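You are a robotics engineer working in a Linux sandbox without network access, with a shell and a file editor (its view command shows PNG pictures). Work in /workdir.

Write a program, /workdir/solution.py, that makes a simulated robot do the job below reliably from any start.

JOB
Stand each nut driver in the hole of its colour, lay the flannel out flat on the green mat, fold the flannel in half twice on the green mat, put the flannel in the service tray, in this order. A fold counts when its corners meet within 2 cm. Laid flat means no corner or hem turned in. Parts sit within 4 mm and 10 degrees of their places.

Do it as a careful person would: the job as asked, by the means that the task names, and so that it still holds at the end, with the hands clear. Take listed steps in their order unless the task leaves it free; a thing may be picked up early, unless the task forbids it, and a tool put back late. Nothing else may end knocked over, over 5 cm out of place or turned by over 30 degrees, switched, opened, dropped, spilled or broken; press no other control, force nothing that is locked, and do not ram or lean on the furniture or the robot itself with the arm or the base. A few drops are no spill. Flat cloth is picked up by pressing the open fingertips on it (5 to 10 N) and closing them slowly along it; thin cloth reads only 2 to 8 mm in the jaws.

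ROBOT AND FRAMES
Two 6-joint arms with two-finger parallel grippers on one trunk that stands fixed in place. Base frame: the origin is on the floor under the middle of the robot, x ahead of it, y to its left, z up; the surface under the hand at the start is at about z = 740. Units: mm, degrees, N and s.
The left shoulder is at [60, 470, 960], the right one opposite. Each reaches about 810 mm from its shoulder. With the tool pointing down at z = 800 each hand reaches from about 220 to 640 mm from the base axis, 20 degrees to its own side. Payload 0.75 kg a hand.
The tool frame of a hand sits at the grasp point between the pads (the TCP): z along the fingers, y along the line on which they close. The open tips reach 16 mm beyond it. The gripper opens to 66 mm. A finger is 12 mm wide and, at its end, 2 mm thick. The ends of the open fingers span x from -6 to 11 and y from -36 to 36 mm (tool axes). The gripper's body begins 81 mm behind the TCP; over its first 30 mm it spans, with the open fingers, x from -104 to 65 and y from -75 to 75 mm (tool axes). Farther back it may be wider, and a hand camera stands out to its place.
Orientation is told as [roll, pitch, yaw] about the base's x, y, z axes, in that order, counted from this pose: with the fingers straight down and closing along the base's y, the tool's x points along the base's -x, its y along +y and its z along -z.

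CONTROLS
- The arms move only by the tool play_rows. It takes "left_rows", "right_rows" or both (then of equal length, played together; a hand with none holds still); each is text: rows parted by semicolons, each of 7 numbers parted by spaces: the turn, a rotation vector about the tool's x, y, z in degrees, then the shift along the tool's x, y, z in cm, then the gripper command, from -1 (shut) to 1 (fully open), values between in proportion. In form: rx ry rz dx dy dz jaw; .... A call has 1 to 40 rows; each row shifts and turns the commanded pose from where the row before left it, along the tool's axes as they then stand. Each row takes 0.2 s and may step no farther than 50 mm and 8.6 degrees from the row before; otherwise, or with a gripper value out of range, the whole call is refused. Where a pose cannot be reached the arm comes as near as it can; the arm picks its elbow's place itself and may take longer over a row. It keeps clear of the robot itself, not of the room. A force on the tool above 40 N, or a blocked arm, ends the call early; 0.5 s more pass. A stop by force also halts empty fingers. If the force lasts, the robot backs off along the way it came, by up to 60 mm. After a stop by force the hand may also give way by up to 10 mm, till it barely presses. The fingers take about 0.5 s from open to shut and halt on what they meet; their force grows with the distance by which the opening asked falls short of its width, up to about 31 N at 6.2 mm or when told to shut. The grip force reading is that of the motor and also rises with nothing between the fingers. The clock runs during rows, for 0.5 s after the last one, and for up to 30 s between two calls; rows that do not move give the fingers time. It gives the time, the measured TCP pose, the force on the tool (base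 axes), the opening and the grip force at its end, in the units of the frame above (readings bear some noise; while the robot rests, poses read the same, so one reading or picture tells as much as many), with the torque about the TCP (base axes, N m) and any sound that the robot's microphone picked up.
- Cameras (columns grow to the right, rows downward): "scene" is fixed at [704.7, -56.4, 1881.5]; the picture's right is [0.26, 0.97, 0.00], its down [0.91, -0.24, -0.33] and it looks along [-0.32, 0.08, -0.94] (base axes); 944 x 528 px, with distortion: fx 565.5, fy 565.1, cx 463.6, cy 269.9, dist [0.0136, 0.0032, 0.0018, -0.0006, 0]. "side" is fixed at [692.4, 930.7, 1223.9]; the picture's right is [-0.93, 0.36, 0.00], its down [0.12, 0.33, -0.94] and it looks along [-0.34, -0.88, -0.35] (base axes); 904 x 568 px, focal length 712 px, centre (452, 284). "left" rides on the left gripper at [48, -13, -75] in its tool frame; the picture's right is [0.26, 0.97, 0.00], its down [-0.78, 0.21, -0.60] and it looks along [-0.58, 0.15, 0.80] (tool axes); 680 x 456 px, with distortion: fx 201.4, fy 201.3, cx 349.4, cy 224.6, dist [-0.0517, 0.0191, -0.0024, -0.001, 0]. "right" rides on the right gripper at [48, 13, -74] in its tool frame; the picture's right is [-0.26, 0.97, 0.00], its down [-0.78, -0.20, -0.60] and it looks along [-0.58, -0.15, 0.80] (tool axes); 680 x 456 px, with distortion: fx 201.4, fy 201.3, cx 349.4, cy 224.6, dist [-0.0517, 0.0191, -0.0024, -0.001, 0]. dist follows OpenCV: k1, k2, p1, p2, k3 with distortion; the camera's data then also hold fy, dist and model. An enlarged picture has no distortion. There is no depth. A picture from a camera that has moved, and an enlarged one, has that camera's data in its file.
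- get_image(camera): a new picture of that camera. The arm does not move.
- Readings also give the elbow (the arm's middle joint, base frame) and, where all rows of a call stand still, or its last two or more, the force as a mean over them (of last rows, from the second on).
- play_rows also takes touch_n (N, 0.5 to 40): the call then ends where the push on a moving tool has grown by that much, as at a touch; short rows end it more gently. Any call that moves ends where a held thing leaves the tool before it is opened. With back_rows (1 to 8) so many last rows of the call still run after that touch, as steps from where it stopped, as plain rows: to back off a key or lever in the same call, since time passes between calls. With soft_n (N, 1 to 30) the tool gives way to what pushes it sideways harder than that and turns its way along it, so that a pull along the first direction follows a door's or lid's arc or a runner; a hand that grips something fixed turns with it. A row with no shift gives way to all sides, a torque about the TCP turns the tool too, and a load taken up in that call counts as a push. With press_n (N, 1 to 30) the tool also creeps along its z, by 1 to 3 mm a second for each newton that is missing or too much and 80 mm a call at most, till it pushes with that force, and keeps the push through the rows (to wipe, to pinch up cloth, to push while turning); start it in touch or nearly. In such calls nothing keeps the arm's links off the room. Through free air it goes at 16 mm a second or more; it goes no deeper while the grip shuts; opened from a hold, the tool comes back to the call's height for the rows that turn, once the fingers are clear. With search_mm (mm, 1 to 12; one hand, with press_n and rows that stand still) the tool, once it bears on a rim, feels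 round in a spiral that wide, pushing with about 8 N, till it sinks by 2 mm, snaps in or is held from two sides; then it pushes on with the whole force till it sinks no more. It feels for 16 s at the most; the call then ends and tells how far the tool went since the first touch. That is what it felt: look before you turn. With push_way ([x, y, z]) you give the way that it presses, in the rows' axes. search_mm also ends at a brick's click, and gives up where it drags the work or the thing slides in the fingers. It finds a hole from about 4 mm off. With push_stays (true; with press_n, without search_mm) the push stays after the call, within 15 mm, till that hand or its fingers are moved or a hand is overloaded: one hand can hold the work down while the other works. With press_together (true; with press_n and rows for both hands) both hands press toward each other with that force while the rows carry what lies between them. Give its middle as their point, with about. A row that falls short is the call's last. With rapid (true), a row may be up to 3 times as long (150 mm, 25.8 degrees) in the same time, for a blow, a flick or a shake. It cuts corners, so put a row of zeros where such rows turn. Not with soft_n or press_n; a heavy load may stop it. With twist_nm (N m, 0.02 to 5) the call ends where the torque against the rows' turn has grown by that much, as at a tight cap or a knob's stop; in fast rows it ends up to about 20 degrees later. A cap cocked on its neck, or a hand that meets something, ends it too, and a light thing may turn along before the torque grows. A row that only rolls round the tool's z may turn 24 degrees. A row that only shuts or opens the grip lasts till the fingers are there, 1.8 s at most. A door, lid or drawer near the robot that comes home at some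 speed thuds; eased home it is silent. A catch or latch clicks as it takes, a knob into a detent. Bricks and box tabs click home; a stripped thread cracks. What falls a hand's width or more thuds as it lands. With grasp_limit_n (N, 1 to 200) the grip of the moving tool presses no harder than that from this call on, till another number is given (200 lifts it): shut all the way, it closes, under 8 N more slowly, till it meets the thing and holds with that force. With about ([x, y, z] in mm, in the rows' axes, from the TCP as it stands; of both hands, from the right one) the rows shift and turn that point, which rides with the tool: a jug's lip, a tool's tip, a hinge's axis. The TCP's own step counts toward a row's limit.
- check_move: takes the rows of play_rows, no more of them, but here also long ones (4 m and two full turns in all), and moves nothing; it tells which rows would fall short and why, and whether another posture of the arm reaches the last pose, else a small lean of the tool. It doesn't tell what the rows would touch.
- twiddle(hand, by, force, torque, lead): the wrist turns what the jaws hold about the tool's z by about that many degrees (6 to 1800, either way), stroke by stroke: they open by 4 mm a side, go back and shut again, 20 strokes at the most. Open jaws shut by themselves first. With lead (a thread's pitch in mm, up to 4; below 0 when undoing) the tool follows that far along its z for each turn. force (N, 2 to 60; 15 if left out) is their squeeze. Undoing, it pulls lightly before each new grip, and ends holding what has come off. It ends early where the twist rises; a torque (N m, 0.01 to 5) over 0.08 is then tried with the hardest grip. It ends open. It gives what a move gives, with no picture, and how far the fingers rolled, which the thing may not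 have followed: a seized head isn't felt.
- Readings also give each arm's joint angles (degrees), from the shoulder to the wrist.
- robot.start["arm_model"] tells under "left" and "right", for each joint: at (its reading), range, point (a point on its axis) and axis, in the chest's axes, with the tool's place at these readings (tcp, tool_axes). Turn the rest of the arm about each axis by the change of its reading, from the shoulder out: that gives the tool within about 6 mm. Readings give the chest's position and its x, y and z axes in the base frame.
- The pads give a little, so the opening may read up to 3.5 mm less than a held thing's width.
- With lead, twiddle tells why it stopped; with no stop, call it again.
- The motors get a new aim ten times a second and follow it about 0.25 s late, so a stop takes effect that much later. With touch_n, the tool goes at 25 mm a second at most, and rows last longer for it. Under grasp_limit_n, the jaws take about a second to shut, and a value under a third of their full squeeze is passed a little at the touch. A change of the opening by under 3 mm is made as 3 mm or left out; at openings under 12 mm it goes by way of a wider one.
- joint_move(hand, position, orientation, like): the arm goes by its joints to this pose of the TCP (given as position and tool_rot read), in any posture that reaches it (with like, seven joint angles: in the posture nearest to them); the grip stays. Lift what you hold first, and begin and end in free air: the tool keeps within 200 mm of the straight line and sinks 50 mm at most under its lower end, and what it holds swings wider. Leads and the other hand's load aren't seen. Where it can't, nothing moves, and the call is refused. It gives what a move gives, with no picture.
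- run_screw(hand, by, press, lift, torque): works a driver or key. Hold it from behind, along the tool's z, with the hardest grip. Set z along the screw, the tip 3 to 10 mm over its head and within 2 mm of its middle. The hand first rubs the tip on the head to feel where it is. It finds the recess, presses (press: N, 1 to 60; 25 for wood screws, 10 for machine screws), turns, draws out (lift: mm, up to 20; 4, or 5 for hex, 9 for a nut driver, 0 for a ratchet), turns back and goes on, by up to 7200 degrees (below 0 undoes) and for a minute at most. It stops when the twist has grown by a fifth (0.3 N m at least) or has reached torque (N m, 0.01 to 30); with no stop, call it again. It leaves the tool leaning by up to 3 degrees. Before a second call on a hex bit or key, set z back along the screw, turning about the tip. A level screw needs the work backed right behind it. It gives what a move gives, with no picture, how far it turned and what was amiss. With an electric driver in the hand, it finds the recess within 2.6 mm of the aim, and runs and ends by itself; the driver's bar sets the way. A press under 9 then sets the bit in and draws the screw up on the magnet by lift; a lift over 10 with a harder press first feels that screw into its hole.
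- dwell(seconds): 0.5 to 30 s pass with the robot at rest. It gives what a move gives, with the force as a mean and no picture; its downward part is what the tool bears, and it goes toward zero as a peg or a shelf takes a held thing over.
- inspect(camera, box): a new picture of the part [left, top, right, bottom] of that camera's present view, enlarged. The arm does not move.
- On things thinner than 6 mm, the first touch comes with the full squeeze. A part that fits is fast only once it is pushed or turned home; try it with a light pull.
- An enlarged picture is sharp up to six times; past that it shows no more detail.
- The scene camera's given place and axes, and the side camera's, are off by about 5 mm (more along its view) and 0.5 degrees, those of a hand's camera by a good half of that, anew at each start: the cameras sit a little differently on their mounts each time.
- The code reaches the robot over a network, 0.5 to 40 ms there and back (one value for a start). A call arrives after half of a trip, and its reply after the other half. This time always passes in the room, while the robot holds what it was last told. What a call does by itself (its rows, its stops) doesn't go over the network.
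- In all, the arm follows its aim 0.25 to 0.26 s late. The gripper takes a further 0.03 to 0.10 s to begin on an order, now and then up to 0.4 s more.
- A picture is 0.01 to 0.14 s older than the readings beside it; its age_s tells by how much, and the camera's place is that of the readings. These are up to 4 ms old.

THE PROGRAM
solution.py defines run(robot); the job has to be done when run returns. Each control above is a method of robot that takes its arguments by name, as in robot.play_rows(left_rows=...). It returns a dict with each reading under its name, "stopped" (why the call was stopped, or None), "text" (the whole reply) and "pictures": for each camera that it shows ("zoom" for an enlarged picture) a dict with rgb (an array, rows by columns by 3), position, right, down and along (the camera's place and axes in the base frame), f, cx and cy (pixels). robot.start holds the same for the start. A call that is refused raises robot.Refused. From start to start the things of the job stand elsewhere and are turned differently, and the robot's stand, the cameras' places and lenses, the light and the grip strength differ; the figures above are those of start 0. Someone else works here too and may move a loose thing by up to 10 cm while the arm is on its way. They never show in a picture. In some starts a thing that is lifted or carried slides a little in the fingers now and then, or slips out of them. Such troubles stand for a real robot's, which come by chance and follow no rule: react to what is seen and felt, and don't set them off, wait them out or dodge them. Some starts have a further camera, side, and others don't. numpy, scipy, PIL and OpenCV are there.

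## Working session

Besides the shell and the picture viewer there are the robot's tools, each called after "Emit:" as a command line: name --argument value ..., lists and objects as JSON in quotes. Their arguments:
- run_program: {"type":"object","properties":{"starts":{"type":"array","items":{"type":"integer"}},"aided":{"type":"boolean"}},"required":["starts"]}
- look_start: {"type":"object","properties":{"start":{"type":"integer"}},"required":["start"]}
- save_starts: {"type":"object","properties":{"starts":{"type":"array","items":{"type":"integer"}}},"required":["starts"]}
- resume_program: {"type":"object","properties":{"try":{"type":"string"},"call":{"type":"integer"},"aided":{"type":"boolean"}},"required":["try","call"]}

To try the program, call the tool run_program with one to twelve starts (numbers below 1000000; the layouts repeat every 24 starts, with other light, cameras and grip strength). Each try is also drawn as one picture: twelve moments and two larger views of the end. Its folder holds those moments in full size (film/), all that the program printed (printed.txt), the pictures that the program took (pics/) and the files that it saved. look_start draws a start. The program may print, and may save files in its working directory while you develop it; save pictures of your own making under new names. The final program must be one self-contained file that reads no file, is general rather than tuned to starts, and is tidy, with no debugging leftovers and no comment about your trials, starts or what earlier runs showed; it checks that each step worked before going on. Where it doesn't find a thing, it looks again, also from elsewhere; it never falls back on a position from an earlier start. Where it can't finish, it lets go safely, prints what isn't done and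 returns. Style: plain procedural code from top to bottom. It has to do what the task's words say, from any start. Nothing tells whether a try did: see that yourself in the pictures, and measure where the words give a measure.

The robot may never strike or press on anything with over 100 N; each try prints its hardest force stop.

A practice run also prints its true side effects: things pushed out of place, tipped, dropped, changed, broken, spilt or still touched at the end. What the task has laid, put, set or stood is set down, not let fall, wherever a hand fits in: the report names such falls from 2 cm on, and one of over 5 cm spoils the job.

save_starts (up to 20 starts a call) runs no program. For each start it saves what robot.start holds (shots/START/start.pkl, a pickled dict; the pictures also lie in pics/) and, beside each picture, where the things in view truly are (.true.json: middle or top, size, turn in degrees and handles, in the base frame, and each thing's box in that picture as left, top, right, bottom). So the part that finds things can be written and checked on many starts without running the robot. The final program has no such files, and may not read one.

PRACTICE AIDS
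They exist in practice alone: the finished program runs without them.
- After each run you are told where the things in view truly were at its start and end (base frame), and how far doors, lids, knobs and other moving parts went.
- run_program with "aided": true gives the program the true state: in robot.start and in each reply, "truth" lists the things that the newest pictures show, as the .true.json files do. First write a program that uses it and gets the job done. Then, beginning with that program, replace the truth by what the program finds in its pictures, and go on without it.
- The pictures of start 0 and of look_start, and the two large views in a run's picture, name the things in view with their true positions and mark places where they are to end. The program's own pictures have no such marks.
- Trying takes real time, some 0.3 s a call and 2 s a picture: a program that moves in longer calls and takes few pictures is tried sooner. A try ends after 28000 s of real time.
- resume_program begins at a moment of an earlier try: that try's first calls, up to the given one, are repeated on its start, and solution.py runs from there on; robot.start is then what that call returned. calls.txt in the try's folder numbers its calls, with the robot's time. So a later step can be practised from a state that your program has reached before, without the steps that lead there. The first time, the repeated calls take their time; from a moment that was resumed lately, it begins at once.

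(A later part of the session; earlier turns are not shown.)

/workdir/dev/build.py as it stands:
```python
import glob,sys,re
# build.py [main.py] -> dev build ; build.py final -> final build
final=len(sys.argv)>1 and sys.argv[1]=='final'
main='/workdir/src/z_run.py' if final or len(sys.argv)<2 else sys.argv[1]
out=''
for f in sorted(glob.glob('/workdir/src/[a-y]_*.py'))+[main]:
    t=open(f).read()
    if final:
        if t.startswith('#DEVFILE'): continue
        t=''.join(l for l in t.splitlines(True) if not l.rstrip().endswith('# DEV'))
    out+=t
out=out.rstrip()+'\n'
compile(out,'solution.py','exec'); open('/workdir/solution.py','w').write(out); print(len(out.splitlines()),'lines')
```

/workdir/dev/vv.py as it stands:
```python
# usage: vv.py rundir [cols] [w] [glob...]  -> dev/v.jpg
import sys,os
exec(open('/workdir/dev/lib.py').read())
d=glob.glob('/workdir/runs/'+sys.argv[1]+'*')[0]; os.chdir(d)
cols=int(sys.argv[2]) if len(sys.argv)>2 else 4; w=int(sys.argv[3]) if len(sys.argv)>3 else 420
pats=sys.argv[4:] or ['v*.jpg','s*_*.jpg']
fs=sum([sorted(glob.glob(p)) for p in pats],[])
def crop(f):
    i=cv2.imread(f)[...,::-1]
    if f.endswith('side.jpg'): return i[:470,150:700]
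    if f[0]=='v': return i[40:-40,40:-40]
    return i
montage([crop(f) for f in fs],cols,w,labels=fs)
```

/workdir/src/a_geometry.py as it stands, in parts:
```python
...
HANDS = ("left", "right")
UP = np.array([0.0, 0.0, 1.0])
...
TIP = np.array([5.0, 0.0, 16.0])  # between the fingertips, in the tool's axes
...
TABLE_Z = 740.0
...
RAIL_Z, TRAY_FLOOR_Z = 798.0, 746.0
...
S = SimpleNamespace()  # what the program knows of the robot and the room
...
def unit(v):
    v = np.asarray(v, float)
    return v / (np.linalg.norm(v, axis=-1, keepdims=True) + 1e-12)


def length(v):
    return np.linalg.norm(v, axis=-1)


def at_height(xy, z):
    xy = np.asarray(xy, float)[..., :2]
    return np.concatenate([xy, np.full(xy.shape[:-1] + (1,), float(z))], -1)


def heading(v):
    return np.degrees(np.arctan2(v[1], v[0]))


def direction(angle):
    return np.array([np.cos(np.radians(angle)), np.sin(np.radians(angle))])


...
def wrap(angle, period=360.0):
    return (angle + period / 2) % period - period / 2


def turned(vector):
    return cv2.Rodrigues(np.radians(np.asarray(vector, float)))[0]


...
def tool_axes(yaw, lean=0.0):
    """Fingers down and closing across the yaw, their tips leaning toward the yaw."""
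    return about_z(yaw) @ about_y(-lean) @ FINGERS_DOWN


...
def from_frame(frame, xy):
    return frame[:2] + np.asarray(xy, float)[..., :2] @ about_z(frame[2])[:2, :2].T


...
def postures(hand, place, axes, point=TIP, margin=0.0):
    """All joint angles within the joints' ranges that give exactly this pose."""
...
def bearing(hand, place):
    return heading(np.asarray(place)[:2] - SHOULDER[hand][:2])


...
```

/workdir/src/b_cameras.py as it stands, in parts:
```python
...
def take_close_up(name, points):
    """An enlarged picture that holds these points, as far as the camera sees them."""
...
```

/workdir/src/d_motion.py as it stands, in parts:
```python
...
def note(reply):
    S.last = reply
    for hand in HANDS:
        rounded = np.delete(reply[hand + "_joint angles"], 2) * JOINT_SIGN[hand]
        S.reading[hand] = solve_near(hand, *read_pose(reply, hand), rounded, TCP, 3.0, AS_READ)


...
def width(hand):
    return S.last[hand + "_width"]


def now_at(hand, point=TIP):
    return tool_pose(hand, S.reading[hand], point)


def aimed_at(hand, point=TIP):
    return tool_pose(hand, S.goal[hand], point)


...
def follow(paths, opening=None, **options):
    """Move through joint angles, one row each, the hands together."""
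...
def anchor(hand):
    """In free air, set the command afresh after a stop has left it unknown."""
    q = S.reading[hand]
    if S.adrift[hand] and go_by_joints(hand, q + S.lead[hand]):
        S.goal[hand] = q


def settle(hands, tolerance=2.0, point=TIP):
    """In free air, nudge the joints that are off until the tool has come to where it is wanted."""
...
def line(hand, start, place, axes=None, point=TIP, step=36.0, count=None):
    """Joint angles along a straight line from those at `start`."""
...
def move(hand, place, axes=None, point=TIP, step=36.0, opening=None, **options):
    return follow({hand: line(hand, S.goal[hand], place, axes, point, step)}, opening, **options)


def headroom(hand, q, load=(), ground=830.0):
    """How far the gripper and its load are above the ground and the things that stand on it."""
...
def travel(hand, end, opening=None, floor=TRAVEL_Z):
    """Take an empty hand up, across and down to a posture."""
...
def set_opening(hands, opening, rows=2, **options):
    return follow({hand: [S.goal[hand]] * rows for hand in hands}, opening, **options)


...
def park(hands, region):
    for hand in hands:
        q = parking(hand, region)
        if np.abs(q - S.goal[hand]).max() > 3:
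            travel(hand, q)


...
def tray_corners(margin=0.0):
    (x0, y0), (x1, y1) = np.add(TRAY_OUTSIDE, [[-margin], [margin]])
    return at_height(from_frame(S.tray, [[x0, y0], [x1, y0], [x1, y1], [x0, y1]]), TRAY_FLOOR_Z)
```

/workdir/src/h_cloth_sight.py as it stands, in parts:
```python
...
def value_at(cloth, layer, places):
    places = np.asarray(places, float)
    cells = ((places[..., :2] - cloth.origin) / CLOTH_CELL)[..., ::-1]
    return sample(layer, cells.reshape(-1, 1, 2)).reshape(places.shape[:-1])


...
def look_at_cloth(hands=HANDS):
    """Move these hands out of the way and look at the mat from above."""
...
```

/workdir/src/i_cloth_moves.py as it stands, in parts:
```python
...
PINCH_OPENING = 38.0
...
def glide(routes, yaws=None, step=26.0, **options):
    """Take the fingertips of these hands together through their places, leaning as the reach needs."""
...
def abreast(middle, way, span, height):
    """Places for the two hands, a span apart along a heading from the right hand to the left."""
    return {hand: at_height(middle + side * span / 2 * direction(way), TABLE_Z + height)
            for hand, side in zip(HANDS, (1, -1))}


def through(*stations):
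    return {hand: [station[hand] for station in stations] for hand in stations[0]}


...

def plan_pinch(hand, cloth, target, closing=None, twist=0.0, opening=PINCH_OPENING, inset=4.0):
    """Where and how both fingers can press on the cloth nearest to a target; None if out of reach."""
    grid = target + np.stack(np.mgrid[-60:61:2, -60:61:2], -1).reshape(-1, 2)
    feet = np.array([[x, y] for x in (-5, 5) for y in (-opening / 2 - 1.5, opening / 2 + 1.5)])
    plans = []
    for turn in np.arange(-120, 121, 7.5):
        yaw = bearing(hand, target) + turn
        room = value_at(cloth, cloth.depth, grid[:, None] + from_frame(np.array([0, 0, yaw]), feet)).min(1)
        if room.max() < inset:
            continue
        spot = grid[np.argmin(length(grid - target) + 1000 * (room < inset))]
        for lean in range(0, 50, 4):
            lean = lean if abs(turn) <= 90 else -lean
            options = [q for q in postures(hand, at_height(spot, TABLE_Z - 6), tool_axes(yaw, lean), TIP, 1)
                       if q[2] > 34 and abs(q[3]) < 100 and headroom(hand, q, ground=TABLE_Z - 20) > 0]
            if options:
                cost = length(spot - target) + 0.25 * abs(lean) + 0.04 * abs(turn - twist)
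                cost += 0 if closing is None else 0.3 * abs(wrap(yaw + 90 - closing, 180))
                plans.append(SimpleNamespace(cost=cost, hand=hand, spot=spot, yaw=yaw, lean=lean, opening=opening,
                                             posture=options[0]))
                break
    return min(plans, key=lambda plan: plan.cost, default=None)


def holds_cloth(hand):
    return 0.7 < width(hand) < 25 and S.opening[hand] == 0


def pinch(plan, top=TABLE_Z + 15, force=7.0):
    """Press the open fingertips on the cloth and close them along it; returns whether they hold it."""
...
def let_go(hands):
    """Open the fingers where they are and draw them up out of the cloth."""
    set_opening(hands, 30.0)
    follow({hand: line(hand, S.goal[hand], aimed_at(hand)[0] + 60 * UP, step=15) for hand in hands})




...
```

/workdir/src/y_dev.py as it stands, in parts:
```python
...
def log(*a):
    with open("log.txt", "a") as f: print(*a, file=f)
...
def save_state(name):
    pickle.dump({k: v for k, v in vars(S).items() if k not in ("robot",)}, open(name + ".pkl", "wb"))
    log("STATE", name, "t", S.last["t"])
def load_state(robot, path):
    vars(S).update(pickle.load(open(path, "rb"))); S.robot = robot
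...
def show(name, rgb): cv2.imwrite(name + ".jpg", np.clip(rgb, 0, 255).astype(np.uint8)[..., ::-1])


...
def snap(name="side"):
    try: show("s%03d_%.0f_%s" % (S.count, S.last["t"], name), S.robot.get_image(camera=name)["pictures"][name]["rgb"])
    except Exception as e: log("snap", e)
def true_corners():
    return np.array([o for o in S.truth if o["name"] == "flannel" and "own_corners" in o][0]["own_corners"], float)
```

View /workdir/dev/v.jpg

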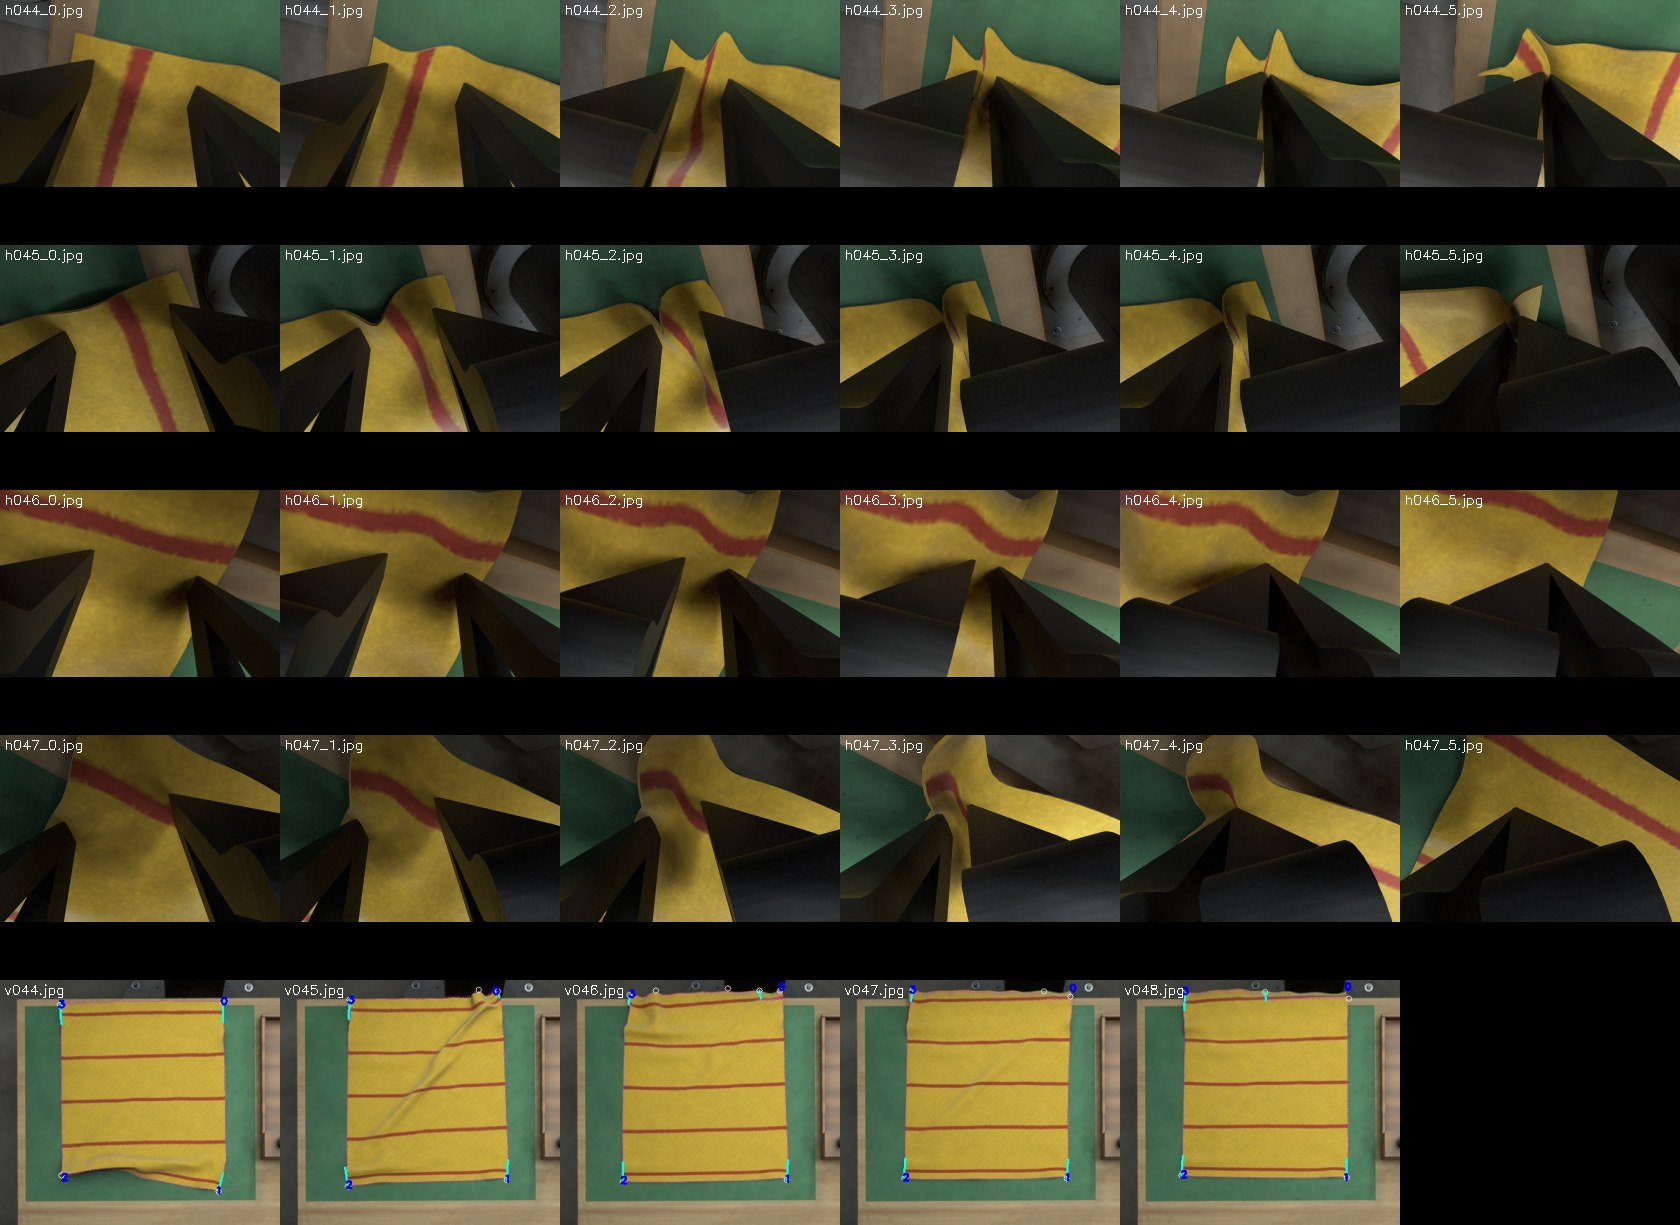

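```bash
cd /workdir && grep -n " 512.8" runs/018_start0/calls.txt; python3 - <<'E'
p='src/i_cloth_moves.py'; s=open(p).read()
a=s.index("def plan_pinch"); b=s.index("def holds_cloth")
s=s[:a]+'''def pinching_posture(hand, spot, yaw):
    """The least lean, and the posture, with which both fingertips can press on the mat at a spot."""
    for lean in range(0, 50, 4):
        lean = lean if abs(wrap(yaw - bearing(hand, spot))) <= 90 else -lean
        for q in postures(hand, at_height(spot, TABLE_Z - 6), tool_axes(yaw, lean), TIP, 1):
            if q[2] > 34 and abs(q[3]) < 100 and headroom(hand, q, ground=TABLE_Z - 20) > 0:
                return SimpleNamespace(hand=hand, spot=spot, yaw=yaw, lean=lean, opening=PINCH_OPENING, posture=q)
    return None


def plan_ridge(hand, spot, ridge):
    """How to pinch up a ridge that runs along a heading; None if out of reach."""
    return pinching_posture(hand, spot, bearing(hand, spot) + wrap(ridge - bearing(hand, spot), 180))


def plan_pinch(hand, cloth, target, closing=None, inset=4.0):
    """Where and how both fingers can press on the cloth nearest to a target; None if out of reach."""
    grid = target + np.stack(np.mgrid[-60:61:2, -60:61:2], -1).reshape(-1, 2)
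    feet = np.array([[x, y] for x in (-5, 5) for y in (-PINCH_OPENING / 2 - 1.5, PINCH_OPENING / 2 + 1.5)])
    plans = []
    for turn in np.arange(-90, 91, 7.5):
        yaw = bearing(hand, target) + turn
        room = value_at(cloth, cloth.depth, grid[:, None] + from_frame(np.array([0, 0, yaw]), feet)).min(1)
        plan = room.max() >= inset and pinching_posture(hand, grid[np.argmin(length(grid - target) + 1000 * (room < inset))], yaw)
        if plan:
            plan.cost = length(plan.spot - target) + 0.25 * abs(plan.lean) + 0.04 * abs(turn)
            plan.cost += 0 if closing is None else 0.3 * abs(wrap(yaw + 90 - closing, 180))
            plans.append(plan)
    return min(plans, key=lambda plan: plan.cost, default=None)


'''+s[b:]
open(p,'w').write(s)
E
cat > dev/c7.py <<'E'
def gaps(*pairs):
    c = true_corners(); log("GAPS", [(c[a] - c[b]).astype(int).tolist() for a, b in pairs])
def run(robot):
    load_state(robot, "/workdir/runs/018_start0/flat.pkl"); note(robot.start)
    plans = {}
    for hand, (a, b), inward in (("left", (0, 1), -90), ("right", (3, 2), 90)):
        for attempt in range(4):
            cloth = look_at_cloth([hand]); c = true_corners()[:, :2]
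            mid = c[b] + unit(c[a] - c[b]) * 196
            plans[hand] = plan_ridge(hand, mid + 10 * direction(inward), 90)
            if pinch(plans[hand]): break
    mid = (plans["left"].spot + plans["right"].spot) / 2; span = length(plans["left"].spot - plans["right"].spot)
    yaws = {h: plans[h].yaw for h in HANDS}
    glide(through(abreast(mid, 90, span, 120), abreast(mid + [60, 0], 90, span, 230)), yaws, step=18); snap(); save_state("hung")
    glide(through(*[abreast(mid + [x, 0], 90, span, h) for x, h in ((70, 205), (20, 175), (-110, 40), (-150, 8))]), yaws, step=14); snap()
    let_go(HANDS); cloth = look_at_cloth(); gaps((0, 1), (3, 2)); save_state("fold1")
    for attempt in range(4):
        plan = plan_ridge("right", cloth.middle, 0)
        if pinch(plan): break
        cloth = look_at_cloth()
    mid = plan.spot
    glide({"right": [at_height(mid, TABLE_Z + 210)]}, {"right": plan.yaw}, step=18); snap()
    glide({"right": [at_height(mid + [0, y], TABLE_Z + h) for y, h in ((-10, 185), (40, 150), (150, 40), (190, 10))]}, {"right": plan.yaw}, step=14); snap()
    let_go(["right"]); cloth = look_at_cloth(); gaps((0, 1), (3, 2), (0, 3), (1, 2)); save_state("fold2")
E
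python3 dev/build.py dev/c7.py
```

```text
309:309 512.8 s play_rows
310:310 512.8 s inspect
1559 lines
```

Emit:
resume_program --try "runs/018_start0" --call 310 --aided true

```text
start 0: the program ran to its end; ended at 583 s after 36 calls; force stops 0; side effects: none; picture: runs/020_start0/film.png
truly, at the start (base frame, mm): service tray middle [413.0, 282.0, 769.0], turned -90.0 degrees; red nut driver middle [393.0, 213.0, 756.0], turned -90.0 degrees; orange nut driver middle [393.0, 397.0, 756.0], turned -90.0 degrees; yellow nut driver middle [393.0, 167.0, 756.0], turned -90.0 degrees; green nut driver middle [393.0, 305.0, 756.0], turned -90.0 degrees; blue nut driver middle [394.0, 351.0, 756.0], turned -90.0 degrees; black nut driver middle [393.0, 259.0, 756.0], turned -90.0 degrees; flannel middle [411.0, -124.0, 763.0], its own corners [[483.0, -144.0, 743.0], [396.0, -236.0, 744.0], [305.0, -163.0, 741.0], [476.0, -35.0, 741.0]], 19% lying open; green mat top [440.0, -128.0, 740.0], turned -90.0 degrees; service tray top [392.0, 282.0, 746.0], turned -90.0 degrees
truly, at the end (base frame, mm): service tray middle [413.0, 282.0, 769.0], turned -90.0 degrees; red nut driver middle [533.0, 411.0, 813.0], turned 95.0 degrees; orange nut driver middle [532.0, 360.0, 813.0], turned 89.0 degrees; yellow nut driver middle [533.0, 307.0, 813.0], turned 91.0 degrees; green nut driver middle [533.0, 255.0, 813.0], turned 90.0 degrees; blue nut driver middle [533.0, 203.0, 813.0], turned 91.0 degrees; black nut driver middle [534.0, 152.0, 813.0], turned 91.0 degrees; flannel middle [370.0, -31.0, 754.0], its own corners [[399.0, 59.0, 744.0], [415.0, -49.0, 743.0], [434.0, -53.0, 741.0], [463.0, -193.0, 743.0]], 24% lying open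; green mat top [440.0, -128.0, 740.0], turned -90.0 degrees; service tray top [392.0, 282.0, 746.0], turned -90.0 degrees; folded blue work t-shirt middle [463.0, 621.0, 769.0], turned -89.0 degrees; folded blue work t-shirt middle [480.0, 626.0, 749.0], turned -91.0 degrees
```

```bash
cd /workdir && python3 dev/vv.py 020 4 420; cut -c1-200 runs/020*/log.txt | grep -v "^\[.*[0-9] $" | grep -v "^\[.*| r .*w$\|pic c\|cloth sh"
```

```text
TRUTH [[272, 64, 741], [620, 53, 744], [617, -281, 742], [227, -260, 744]] {'top_z': 767.0, 'lies_open': 0.93}
pinch [424.1  49.2] yaw -90 lean 0 at [426.1  46.6 742.6] w 2.3 g 30.5
TRUTH [[256, 69, 741], [604, 60, 743], [617, -273, 742], [226, -259, 743]] {'top_z': 762.0, 'lies_open': 0.93}
pinch [ 421.1 -256. ] yaw 90 lean 0 at [ 421.1 -254.1  739.6] w 2.0 g 31.3
[ 152  538.1] n14  | l [483.3  51.2 961.5] e[ 0.7  2.  -8.5] q[-46  44  40   2  82  43] F[-3  2 -4] w2.3 g30 | r [ 481.4 -255.4  967. ] e[-1.2  0.6 -3. ] q[ 25  24  70   5  86 -65] F[-10  -3  -3] w2.0
STATE hung t 538.1
TRUTH [[448, 58, 743], [458, 54, 746], [455, -282, 743], [450, -276, 741]] {'top_z': 757.0, 'lies_open': 0.5}
GAPS [[-10, 4, -3], [-5, 6, -2]]
STATE fold1 t 554.9
pinch [ 360.3 -113.6] yaw 0 lean 0 at [ 360.7 -114.   740.3] w 2.0 g 31.4
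TRUTH [[399, 59, 744], [415, -49, 743], [434, -53, 741], [463, -193, 743]] {'top_z': 789.0, 'lies_open': 0.24}
GAPS [[-16, 108, 1], [29, -140, 2], [-64, 252, 1], [-19, 4, 2]]
STATE fold2 t 582.6
```

View /workdir/dev/v.jpg

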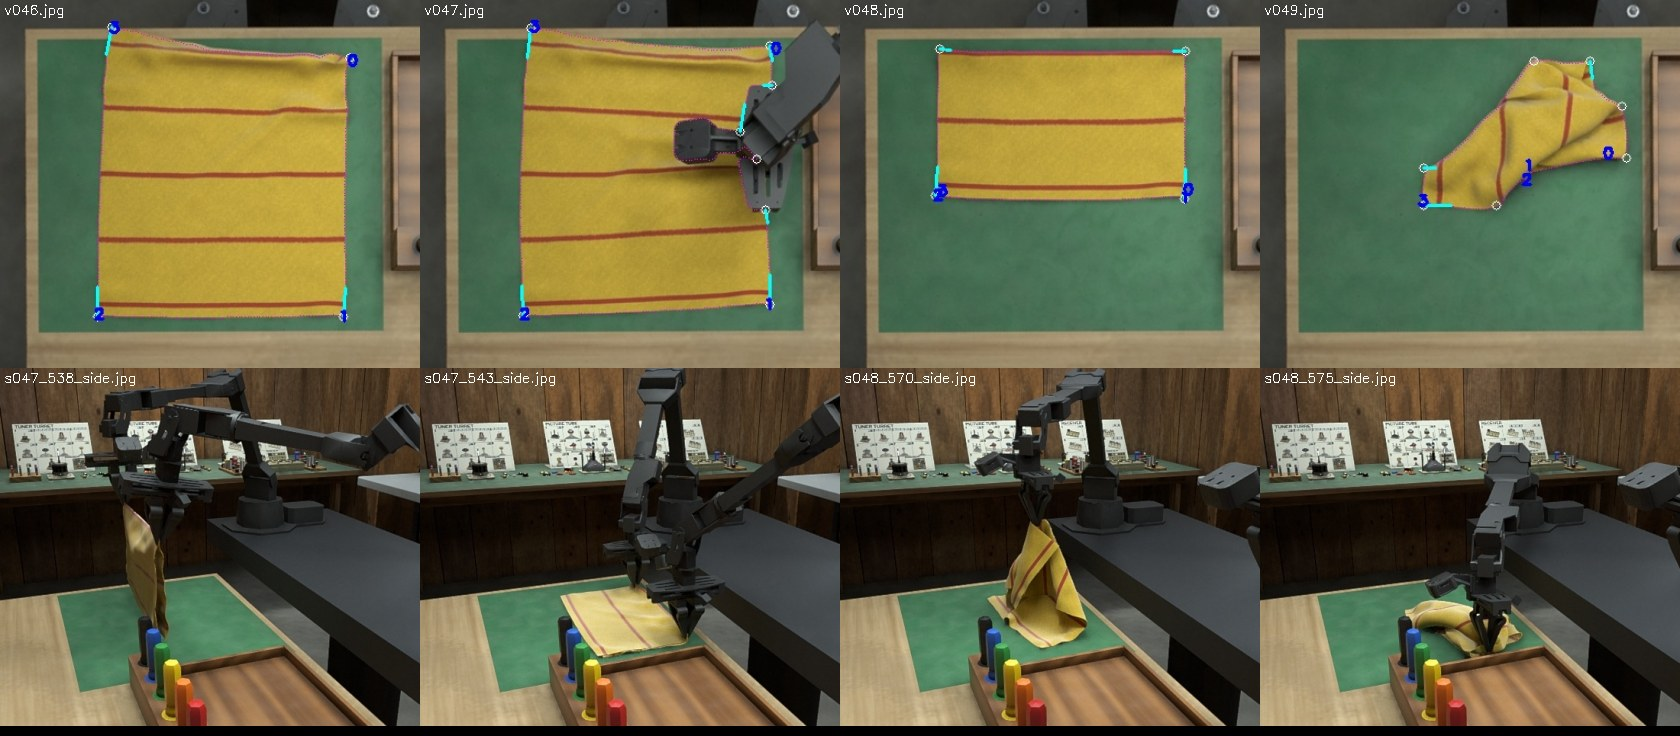

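```bash
cd /workdir && grep -n " 554.9" runs/020_start0/calls.txt
cat > dev/c8.py <<'E'
def hs(hand, name):
    im = S.robot.inspect(camera=hand, box=[230, 110, 470, 272])["pictures"]["zoom"]["rgb"]; show("h%03d_%s" % (S.count, name), im)
def sweep(hand, edge, inward, opening, tilt, gap=4, force=8):
    yaw = bearing(hand, edge) + wrap(inward + 90 - bearing(hand, edge), 180)
    spot = edge + (opening / 2 - gap) * direction(inward)
    plan = pinching_posture(hand, spot, yaw)
    axes = turned(tilt * at_height(direction(inward - 90), 0)) @ tool_axes(yaw, plan.lean)
    travel(hand, line(hand, plan.posture, at_height(spot, 775), axes)[-1], opening, 825); settle([hand], 1.5)
    move(hand, at_height(spot, TABLE_Z + 2), axes, step=5)
    down = list(axes.T @ -UP)
    set_opening([hand], opening, 2, press_n=force, push_way=down); hs(hand, "0")
    for i, (a, b) in enumerate(((1, .66), (.66, .33), (.33, 0))):
        path = line(hand, S.goal[hand], aimed_at(hand)[0] + at_height(direction(inward), 0) * opening * (a - b) / 2, count=3)
        follow({hand: path}, np.linspace(a, b, 4)[1:] * opening, press_n=force, push_way=down); hs(hand, str(i + 1))
    set_opening([hand], 0, 2)
    move(hand, aimed_at(hand)[0] + 50 * UP, step=8); anchor(hand); hs(hand, "4"); snap()
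    log("RESULT w", width(hand), S.last[hand + "_grasp_force"])
    move(hand, at_height(edge, 748), step=10); let_go([hand])
def run(robot):
    load_state(robot, "/workdir/runs/020_start0/fold1.pkl"); note(robot.start)
    for hand, inward, opening, tilt in (("right", 90, 44, 3), ("left", -90, 44, 7), ("right", 180, 44, 0)):
        cloth = look_at_cloth()
        rel = (cloth.outline - cloth.middle); edge = cloth.outline[np.argmax(unit(rel) @ -direction(inward))]
        sweep(hand, edge, inward, opening, tilt)
    cloth = look_at_cloth()
E
python3 dev/build.py dev/c8.py
```

```text
330:330 554.9 s play_rows
331:331 554.9 s inspect
1560 lines
```

Emit:
resume_program --try "runs/020_start0" --call 331 --aided true

```text
start 0: the program ran to its end; ended at 628 s after 68 calls; force stops 0; side effects: none; picture: runs/021_start0/film.png
truly, at the start (base frame, mm): service tray middle [413.0, 282.0, 769.0], turned -90.0 degrees; red nut driver middle [393.0, 213.0, 756.0], turned -90.0 degrees; orange nut driver middle [393.0, 397.0, 756.0], turned -90.0 degrees; yellow nut driver middle [393.0, 167.0, 756.0], turned -90.0 degrees; green nut driver middle [393.0, 305.0, 756.0], turned -90.0 degrees; blue nut driver middle [394.0, 351.0, 756.0], turned -90.0 degrees; black nut driver middle [393.0, 259.0, 756.0], turned -90.0 degrees; flannel middle [411.0, -124.0, 763.0], its own corners [[483.0, -144.0, 743.0], [396.0, -236.0, 744.0], [305.0, -163.0, 741.0], [476.0, -35.0, 741.0]], 19% lying open; green mat top [440.0, -128.0, 740.0], turned -90.0 degrees; service tray top [392.0, 282.0, 746.0], turned -90.0 degrees
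truly, at the end (base frame, mm): service tray middle [413.0, 282.0, 769.0], turned -90.0 degrees; red nut driver middle [533.0, 411.0, 813.0], turned 95.0 degrees; orange nut driver middle [532.0, 360.0, 813.0], turned 89.0 degrees; yellow nut driver middle [533.0, 307.0, 813.0], turned 91.0 degrees; green nut driver middle [533.0, 255.0, 813.0], turned 90.0 degrees; blue nut driver middle [533.0, 203.0, 813.0], turned 91.0 degrees; black nut driver middle [534.0, 152.0, 813.0], turned 91.0 degrees; flannel middle [373.0, -132.0, 743.0], its own corners [[438.0, 42.0, 744.0], [466.0, 30.0, 742.0], [483.0, -293.0, 742.0], [465.0, -287.0, 741.0]], 51% lying open; green mat top [440.0, -128.0, 740.0], turned -90.0 degrees; service tray top [392.0, 282.0, 746.0], turned -90.0 degrees; folded blue work t-shirt middle [463.0, 621.0, 769.0], turned -89.0 degrees; folded blue work t-shirt middle [480.0, 626.0, 749.0], turned -91.0 degrees
```

```bash
cd /workdir && python3 dev/vv.py 021 5 330 'h*.jpg' 's*side*' 'v05[01]*'; cut -c1-170 runs/021*/log.txt | grep  "RESULT\|press_n\|TRUTH" | sed 's/.*press_n.: 8} |//' | cut -c1-200 | head -30
```

```text
TRUTH [[448, 58, 743], [458, 54, 746], [455, -282, 743], [450, -276, 741]] {'top_z': 757.0, 'lies_open': 0.5}
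 r [ 359.3 -263.2  739.4] e[-0.7  0.5 -2.6] q[ 30  27 118  10  35  26] F[-2 -2 16] w44.6 g1 
 r [ 362.  -256.5  739.5] e[ 2.7 -0.7  0.1] q[ 31  27 116   9  35  28] F[-5 -4  4] w29.0 g0 
 r [ 365.8 -247.7  739.5] e[ 3.8  1.5 -0. ] q[ 32  28 115   9  35  29] F[-6 -6 12] w15.2 g0 
 r [ 366.6 -240.1  740.1] e[0.8 0.4 0.6] q[ 33  28 115  10  34  30] F[-1 -4 10] w3.3 g31 
RESULT w 3.0 31.1
TRUTH [[435, 19, 743], [446, 9, 746], [449, -318, 743], [447, -313, 741]] {'top_z': 767.0, 'lies_open': 0.49}
 l [352.6  -5.6 744. ] e[0.4 0.2 2. ] q[-57  52  66  -3  55 -56] F[-5  8 11] w44.6 g1 
 l [354.8  -8.9 743. ] e[ 2.2  4.1 -1. ] q[-57  53  63  -3  57 -57] F[-8 15  9] w29.4 g2 
 l [358.1 -18.6 742.9] e[ 3.3 -2.4 -0.2] q[-58  55  59  -2  59 -58] F[-6 13  9] w12.5 g0 
 l [359.7 -27.2 743. ] e[ 1.6 -1.3  0.2] q[-58  57  57  -2  59 -58] F[-6 13 10] w4.6 g7 
RESULT w 2.3 31.1
TRUTH [[427, 41, 742], [433, 37, 745], [455, -297, 743], [454, -294, 741]] {'top_z': 757.0, 'lies_open': 0.5}
 r [ 433.2 -135.9  740.3] e[-0.  -0.3 -1.7] q[ 40  46  78   5  56 -51] F[-3 -3 12] w44.6 g1 
 r [ 432.2 -134.3  740.3] e[6.5 1.6 0.1] q[ 40  45  80   5  54 -50] F[8 5 5] w29.7 g0 
 r [ 428.8 -133.   740.7] e[3.8 1.3 0.4] q[ 41  43  83   5  51 -49] F[ 7  2 10] w14.5 g0 
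 r [ 425.3 -131.9  740.5] e[ 3.8  1.1 -0.2] q[ 41  42  86   4  47 -48] F[9 3 9] w2.6 g14 
RESULT w 2.6 14.1
TRUTH [[438, 42, 744], [466, 30, 742], [483, -293, 742], [465, -287, 741]] {'top_z': 759.0, 'lies_open': 0.51}
```

View /workdir/dev/v.jpg

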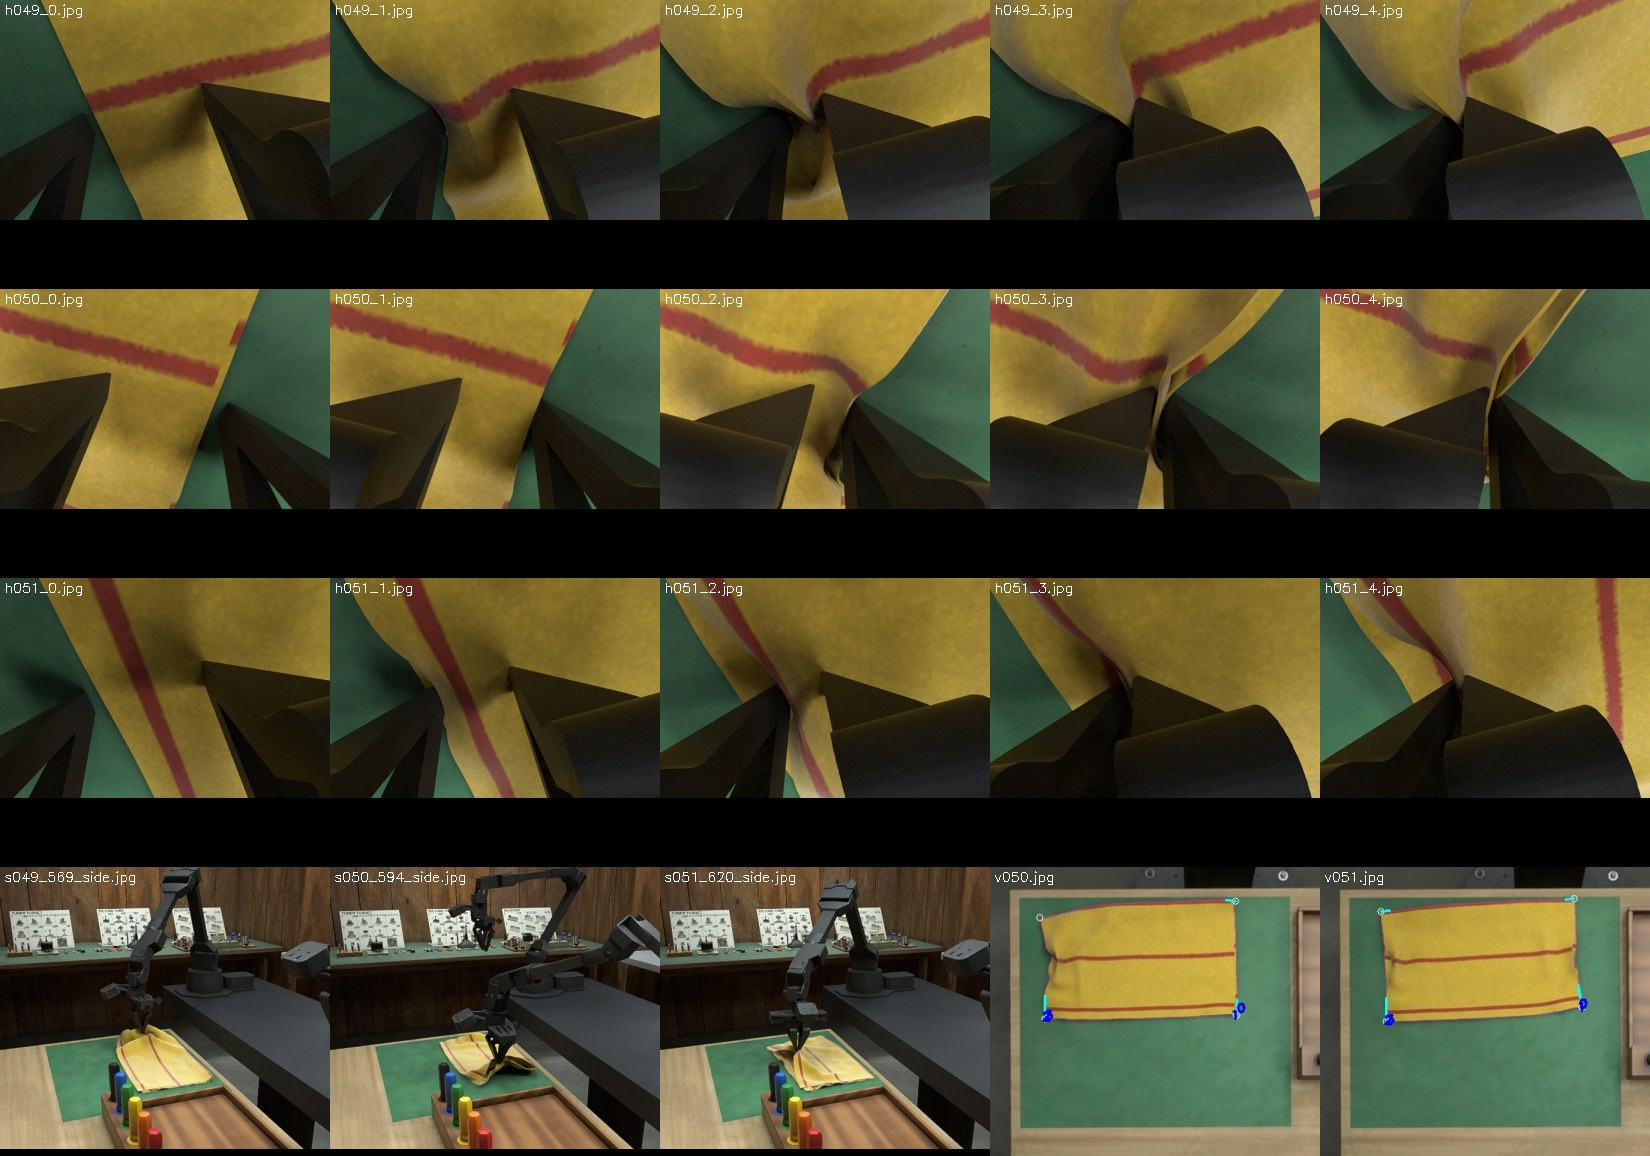

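```bash
cd /workdir
python3 - <<'E'
p='src/i_cloth_moves.py'; s=open(p).read()
s+='''

def tipped(axes, toward, angle):
    """These axes, turned so that the fingertips point more toward a heading."""
    return turned(angle * at_height(direction(toward - 90), 0)) @ axes


def plan_sweep(hand, edge, inward, tilt=8.0, opening=44.0):
    """How one finger, on the mat before an edge, can sweep all layers up against the other."""
    spot = edge + (opening / 2 - 5) * direction(inward)
    yaw = bearing(hand, spot) + wrap(inward + 90 - bearing(hand, spot), 180)
    for lean in range(0, 50, 4):
        axes = tipped(tool_axes(yaw, lean), inward, tilt)
        ends = [postures(hand, at_height(spot + shift * direction(inward), TABLE_Z - 6), axes, TIP, 1) for shift in (0, opening / 2)]
        for q in ends[0] if ends[1] else []:
            if min(q[2], ends[1][0][2]) > 34 and abs(q[3]) < 100 and headroom(hand, q, ground=TABLE_Z - 20) > 0:
                return SimpleNamespace(hand=hand, spot=spot, yaw=yaw, axes=axes, inward=inward, tilt=tilt, opening=opening, posture=q)
    return None


def sweep(plan, force=7.0):
    hand, rest = plan.hand, TABLE_Z + plan.opening / 2 * np.sin(np.radians(plan.tilt))
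    travel(hand, line(hand, plan.posture, at_height(plan.spot, rest + 30))[-1], plan.opening, TABLE_Z + 90)
    settle([hand], 2.0)
    move(hand, at_height(plan.spot, rest), step=5)
    path = line(hand, S.goal[hand], at_height(plan.spot + plan.opening / 2 * direction(plan.inward), TABLE_Z), count=8)
    openings = plan.opening * np.r_[1, 1, np.linspace(1, 0, 9)[1:], 0]
    follow({hand: [S.goal[hand]] * 2 + path + path[-1:]}, openings, press_n=force, push_way=list(plan.axes.T @ -UP))
    log("sweep", plan.spot, "yaw %.0f" % plan.yaw, "at", now_at(hand)[0], "w", width(hand), "g", S.last[hand + "_grasp_force"])  # DEV
    move(hand, aimed_at(hand)[0] + 22 * UP, step=8)
    anchor(hand)
    return holds_cloth(hand)
'''
open(p,'w').write(s)
E
cat > dev/c9.py <<'E'
def hs(hand, name):
    im = S.robot.inspect(camera=hand, box=[170, 70, 530, 312])["pictures"]["zoom"]["rgb"]; show("h%03d_%s" % (S.count, name), im)
def gaps(*pairs):
    c = true_corners(); log("GAPS", [(c[a] - c[b]).astype(int).tolist() for a, b in pairs])
def end_of(cloth, way):
    return cloth.outline[np.argmax(unit(cloth.outline - cloth.middle) @ direction(way))]
def run(robot):
    load_state(robot, "/workdir/runs/020_start0/fold1.pkl"); note(robot.start)
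    cloth = look_at_cloth(); a, b = end_of(cloth, -90), end_of(cloth, 90); L = length(b - a); u = unit(b - a); log(a, b)
    plan = plan_sweep("right", a, 90, 10); log(sweep(plan)); hs("right", "a")
    P = lambda s, h: at_height(a + s * u, TABLE_Z + h)
    up = tool_axes(plan.yaw)
    move("right", P(L / 2 - 10, L / 2 - 45), up, step=14); snap()
    move("right", P(L - 70, 55), tipped(up, -90, 15), step=14); snap()
    move("right", P(L - 25, 10), tipped(up, -90, 30), step=10); snap(); hs("right", "b")
    look_at_cloth([]); save_state("over")
    set_opening(["right"], 16.0); hs("right", "c")
    move("right", P(L + 15, 14), step=8); move("right", P(L + 20, 70), step=15)
    cloth = look_at_cloth(); gaps((0, 1), (3, 2), (0, 3), (1, 2)); save_state("fold2")
    plan = plan_sweep("left", end_of(cloth, 90), -90, 10); log(sweep(plan)); hs("left", "a")
    up = tool_axes(plan.yaw); T = lambda y, h: at_height(from_frame(S.tray, [-142, y]), TRAY_FLOOR_Z + h)
    move("left", at_height(cloth.middle, TABLE_Z + 150), up, step=14)
    move("left", at_height(cloth.middle, TABLE_Z + 215), up, step=14); snap()
    move("left", T(-110, 215), up, step=20); move("left", T(-90, 160), up, step=14); move("left", T(-40, 120), up, step=14); snap()
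    move("left", T(70, 10), tipped(up, -90, 25), step=14); snap()
    set_opening(["left"], 16.0); move("left", T(110, 14), step=8); move("left", T(110, 90), step=15)
    park(HANDS, tray_corners()); c = take_close_up("scene", tray_corners(20)); show("h999", c["rgb"]); gaps((0, 1), (3, 2), (0, 3), (1, 2))
E
python3 dev/build.py dev/c9.py
```

```text
1594 lines
```

Emit:
resume_program --try "runs/020_start0" --call 331 --aided true

```text
start 0: the program ran to its end; ended at 615 s after 44 calls; force stops 0; side effects: none; picture: runs/022_start0/film.png
truly, at the start (base frame, mm): service tray middle [413.0, 282.0, 769.0], turned -90.0 degrees; red nut driver middle [393.0, 213.0, 756.0], turned -90.0 degrees; orange nut driver middle [393.0, 397.0, 756.0], turned -90.0 degrees; yellow nut driver middle [393.0, 167.0, 756.0], turned -90.0 degrees; green nut driver middle [393.0, 305.0, 756.0], turned -90.0 degrees; blue nut driver middle [394.0, 351.0, 756.0], turned -90.0 degrees; black nut driver middle [393.0, 259.0, 756.0], turned -90.0 degrees; flannel middle [411.0, -124.0, 763.0], its own corners [[483.0, -144.0, 743.0], [396.0, -236.0, 744.0], [305.0, -163.0, 741.0], [476.0, -35.0, 741.0]], 19% lying open; green mat top [440.0, -128.0, 740.0], turned -90.0 degrees; service tray top [392.0, 282.0, 746.0], turned -90.0 degrees
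truly, at the end (base frame, mm): service tray middle [413.0, 282.0, 769.0], turned -90.0 degrees; red nut driver middle [533.0, 411.0, 813.0], turned 95.0 degrees; orange nut driver middle [532.0, 360.0, 813.0], turned 89.0 degrees; yellow nut driver middle [533.0, 307.0, 813.0], turned 91.0 degrees; green nut driver middle [533.0, 255.0, 813.0], turned 90.0 degrees; blue nut driver middle [533.0, 203.0, 813.0], turned 91.0 degrees; black nut driver middle [534.0, 152.0, 813.0], turned 91.0 degrees; flannel middle [391.0, 287.0, 758.0], its own corners [[432.0, 320.0, 753.0], [430.0, 331.0, 747.0], [480.0, 361.0, 747.0], [407.0, 284.0, 778.0]], 23% lying open; green mat top [440.0, -128.0, 740.0], turned -90.0 degrees; service tray top [392.0, 282.0, 746.0], turned -90.0 degrees; folded blue work t-shirt middle [463.0, 621.0, 769.0], turned -89.0 degrees; folded blue work t-shirt middle [480.0, 626.0, 749.0], turned -91.0 degrees
```

```bash
cd /workdir && python3 dev/vv.py 022 5 330 'h*.jpg' 's*side*' 'v05*'; cut -c1-200 runs/022*/log.txt | grep -v "^\[.*[0-9] $" | grep -v "pic c\|cloth sh"
```

```text
TRUTH [[448, 58, 743], [458, 54, 746], [455, -282, 743], [450, -276, 741]] {'top_z': 757.0, 'lies_open': 0.5}
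[ 360.1 -281.8] [360.8  54.2]
sweep [ 360.1 -264.8] yaw 0 at [ 365.5 -244.   741.1] w 6.9 g 14.1
True
TRUTH [[450, 70, 743], [460, 66, 746], [463, 50, 763], [376, -24, 752]] {'top_z': 793.0, 'lies_open': 0.27}
STATE over t 572.5
TRUTH [[453, 77, 742], [463, 73, 745], [463, 63, 746], [376, -15, 746]] {'top_z': 761.0, 'lies_open': 0.27}
GAPS [[-10, 4, -3], [-87, -78, 0], [77, 92, -4], [0, 10, -1]]
STATE fold2 t 582.6
sweep [361.1  61.2] yaw -0 at [369.   42.1 745.2] w 5.0 g 6.0
True
GAPS [[2, -11, 6], [-73, -77, 31], [25, 36, -25], [-50, -30, 0]]
```

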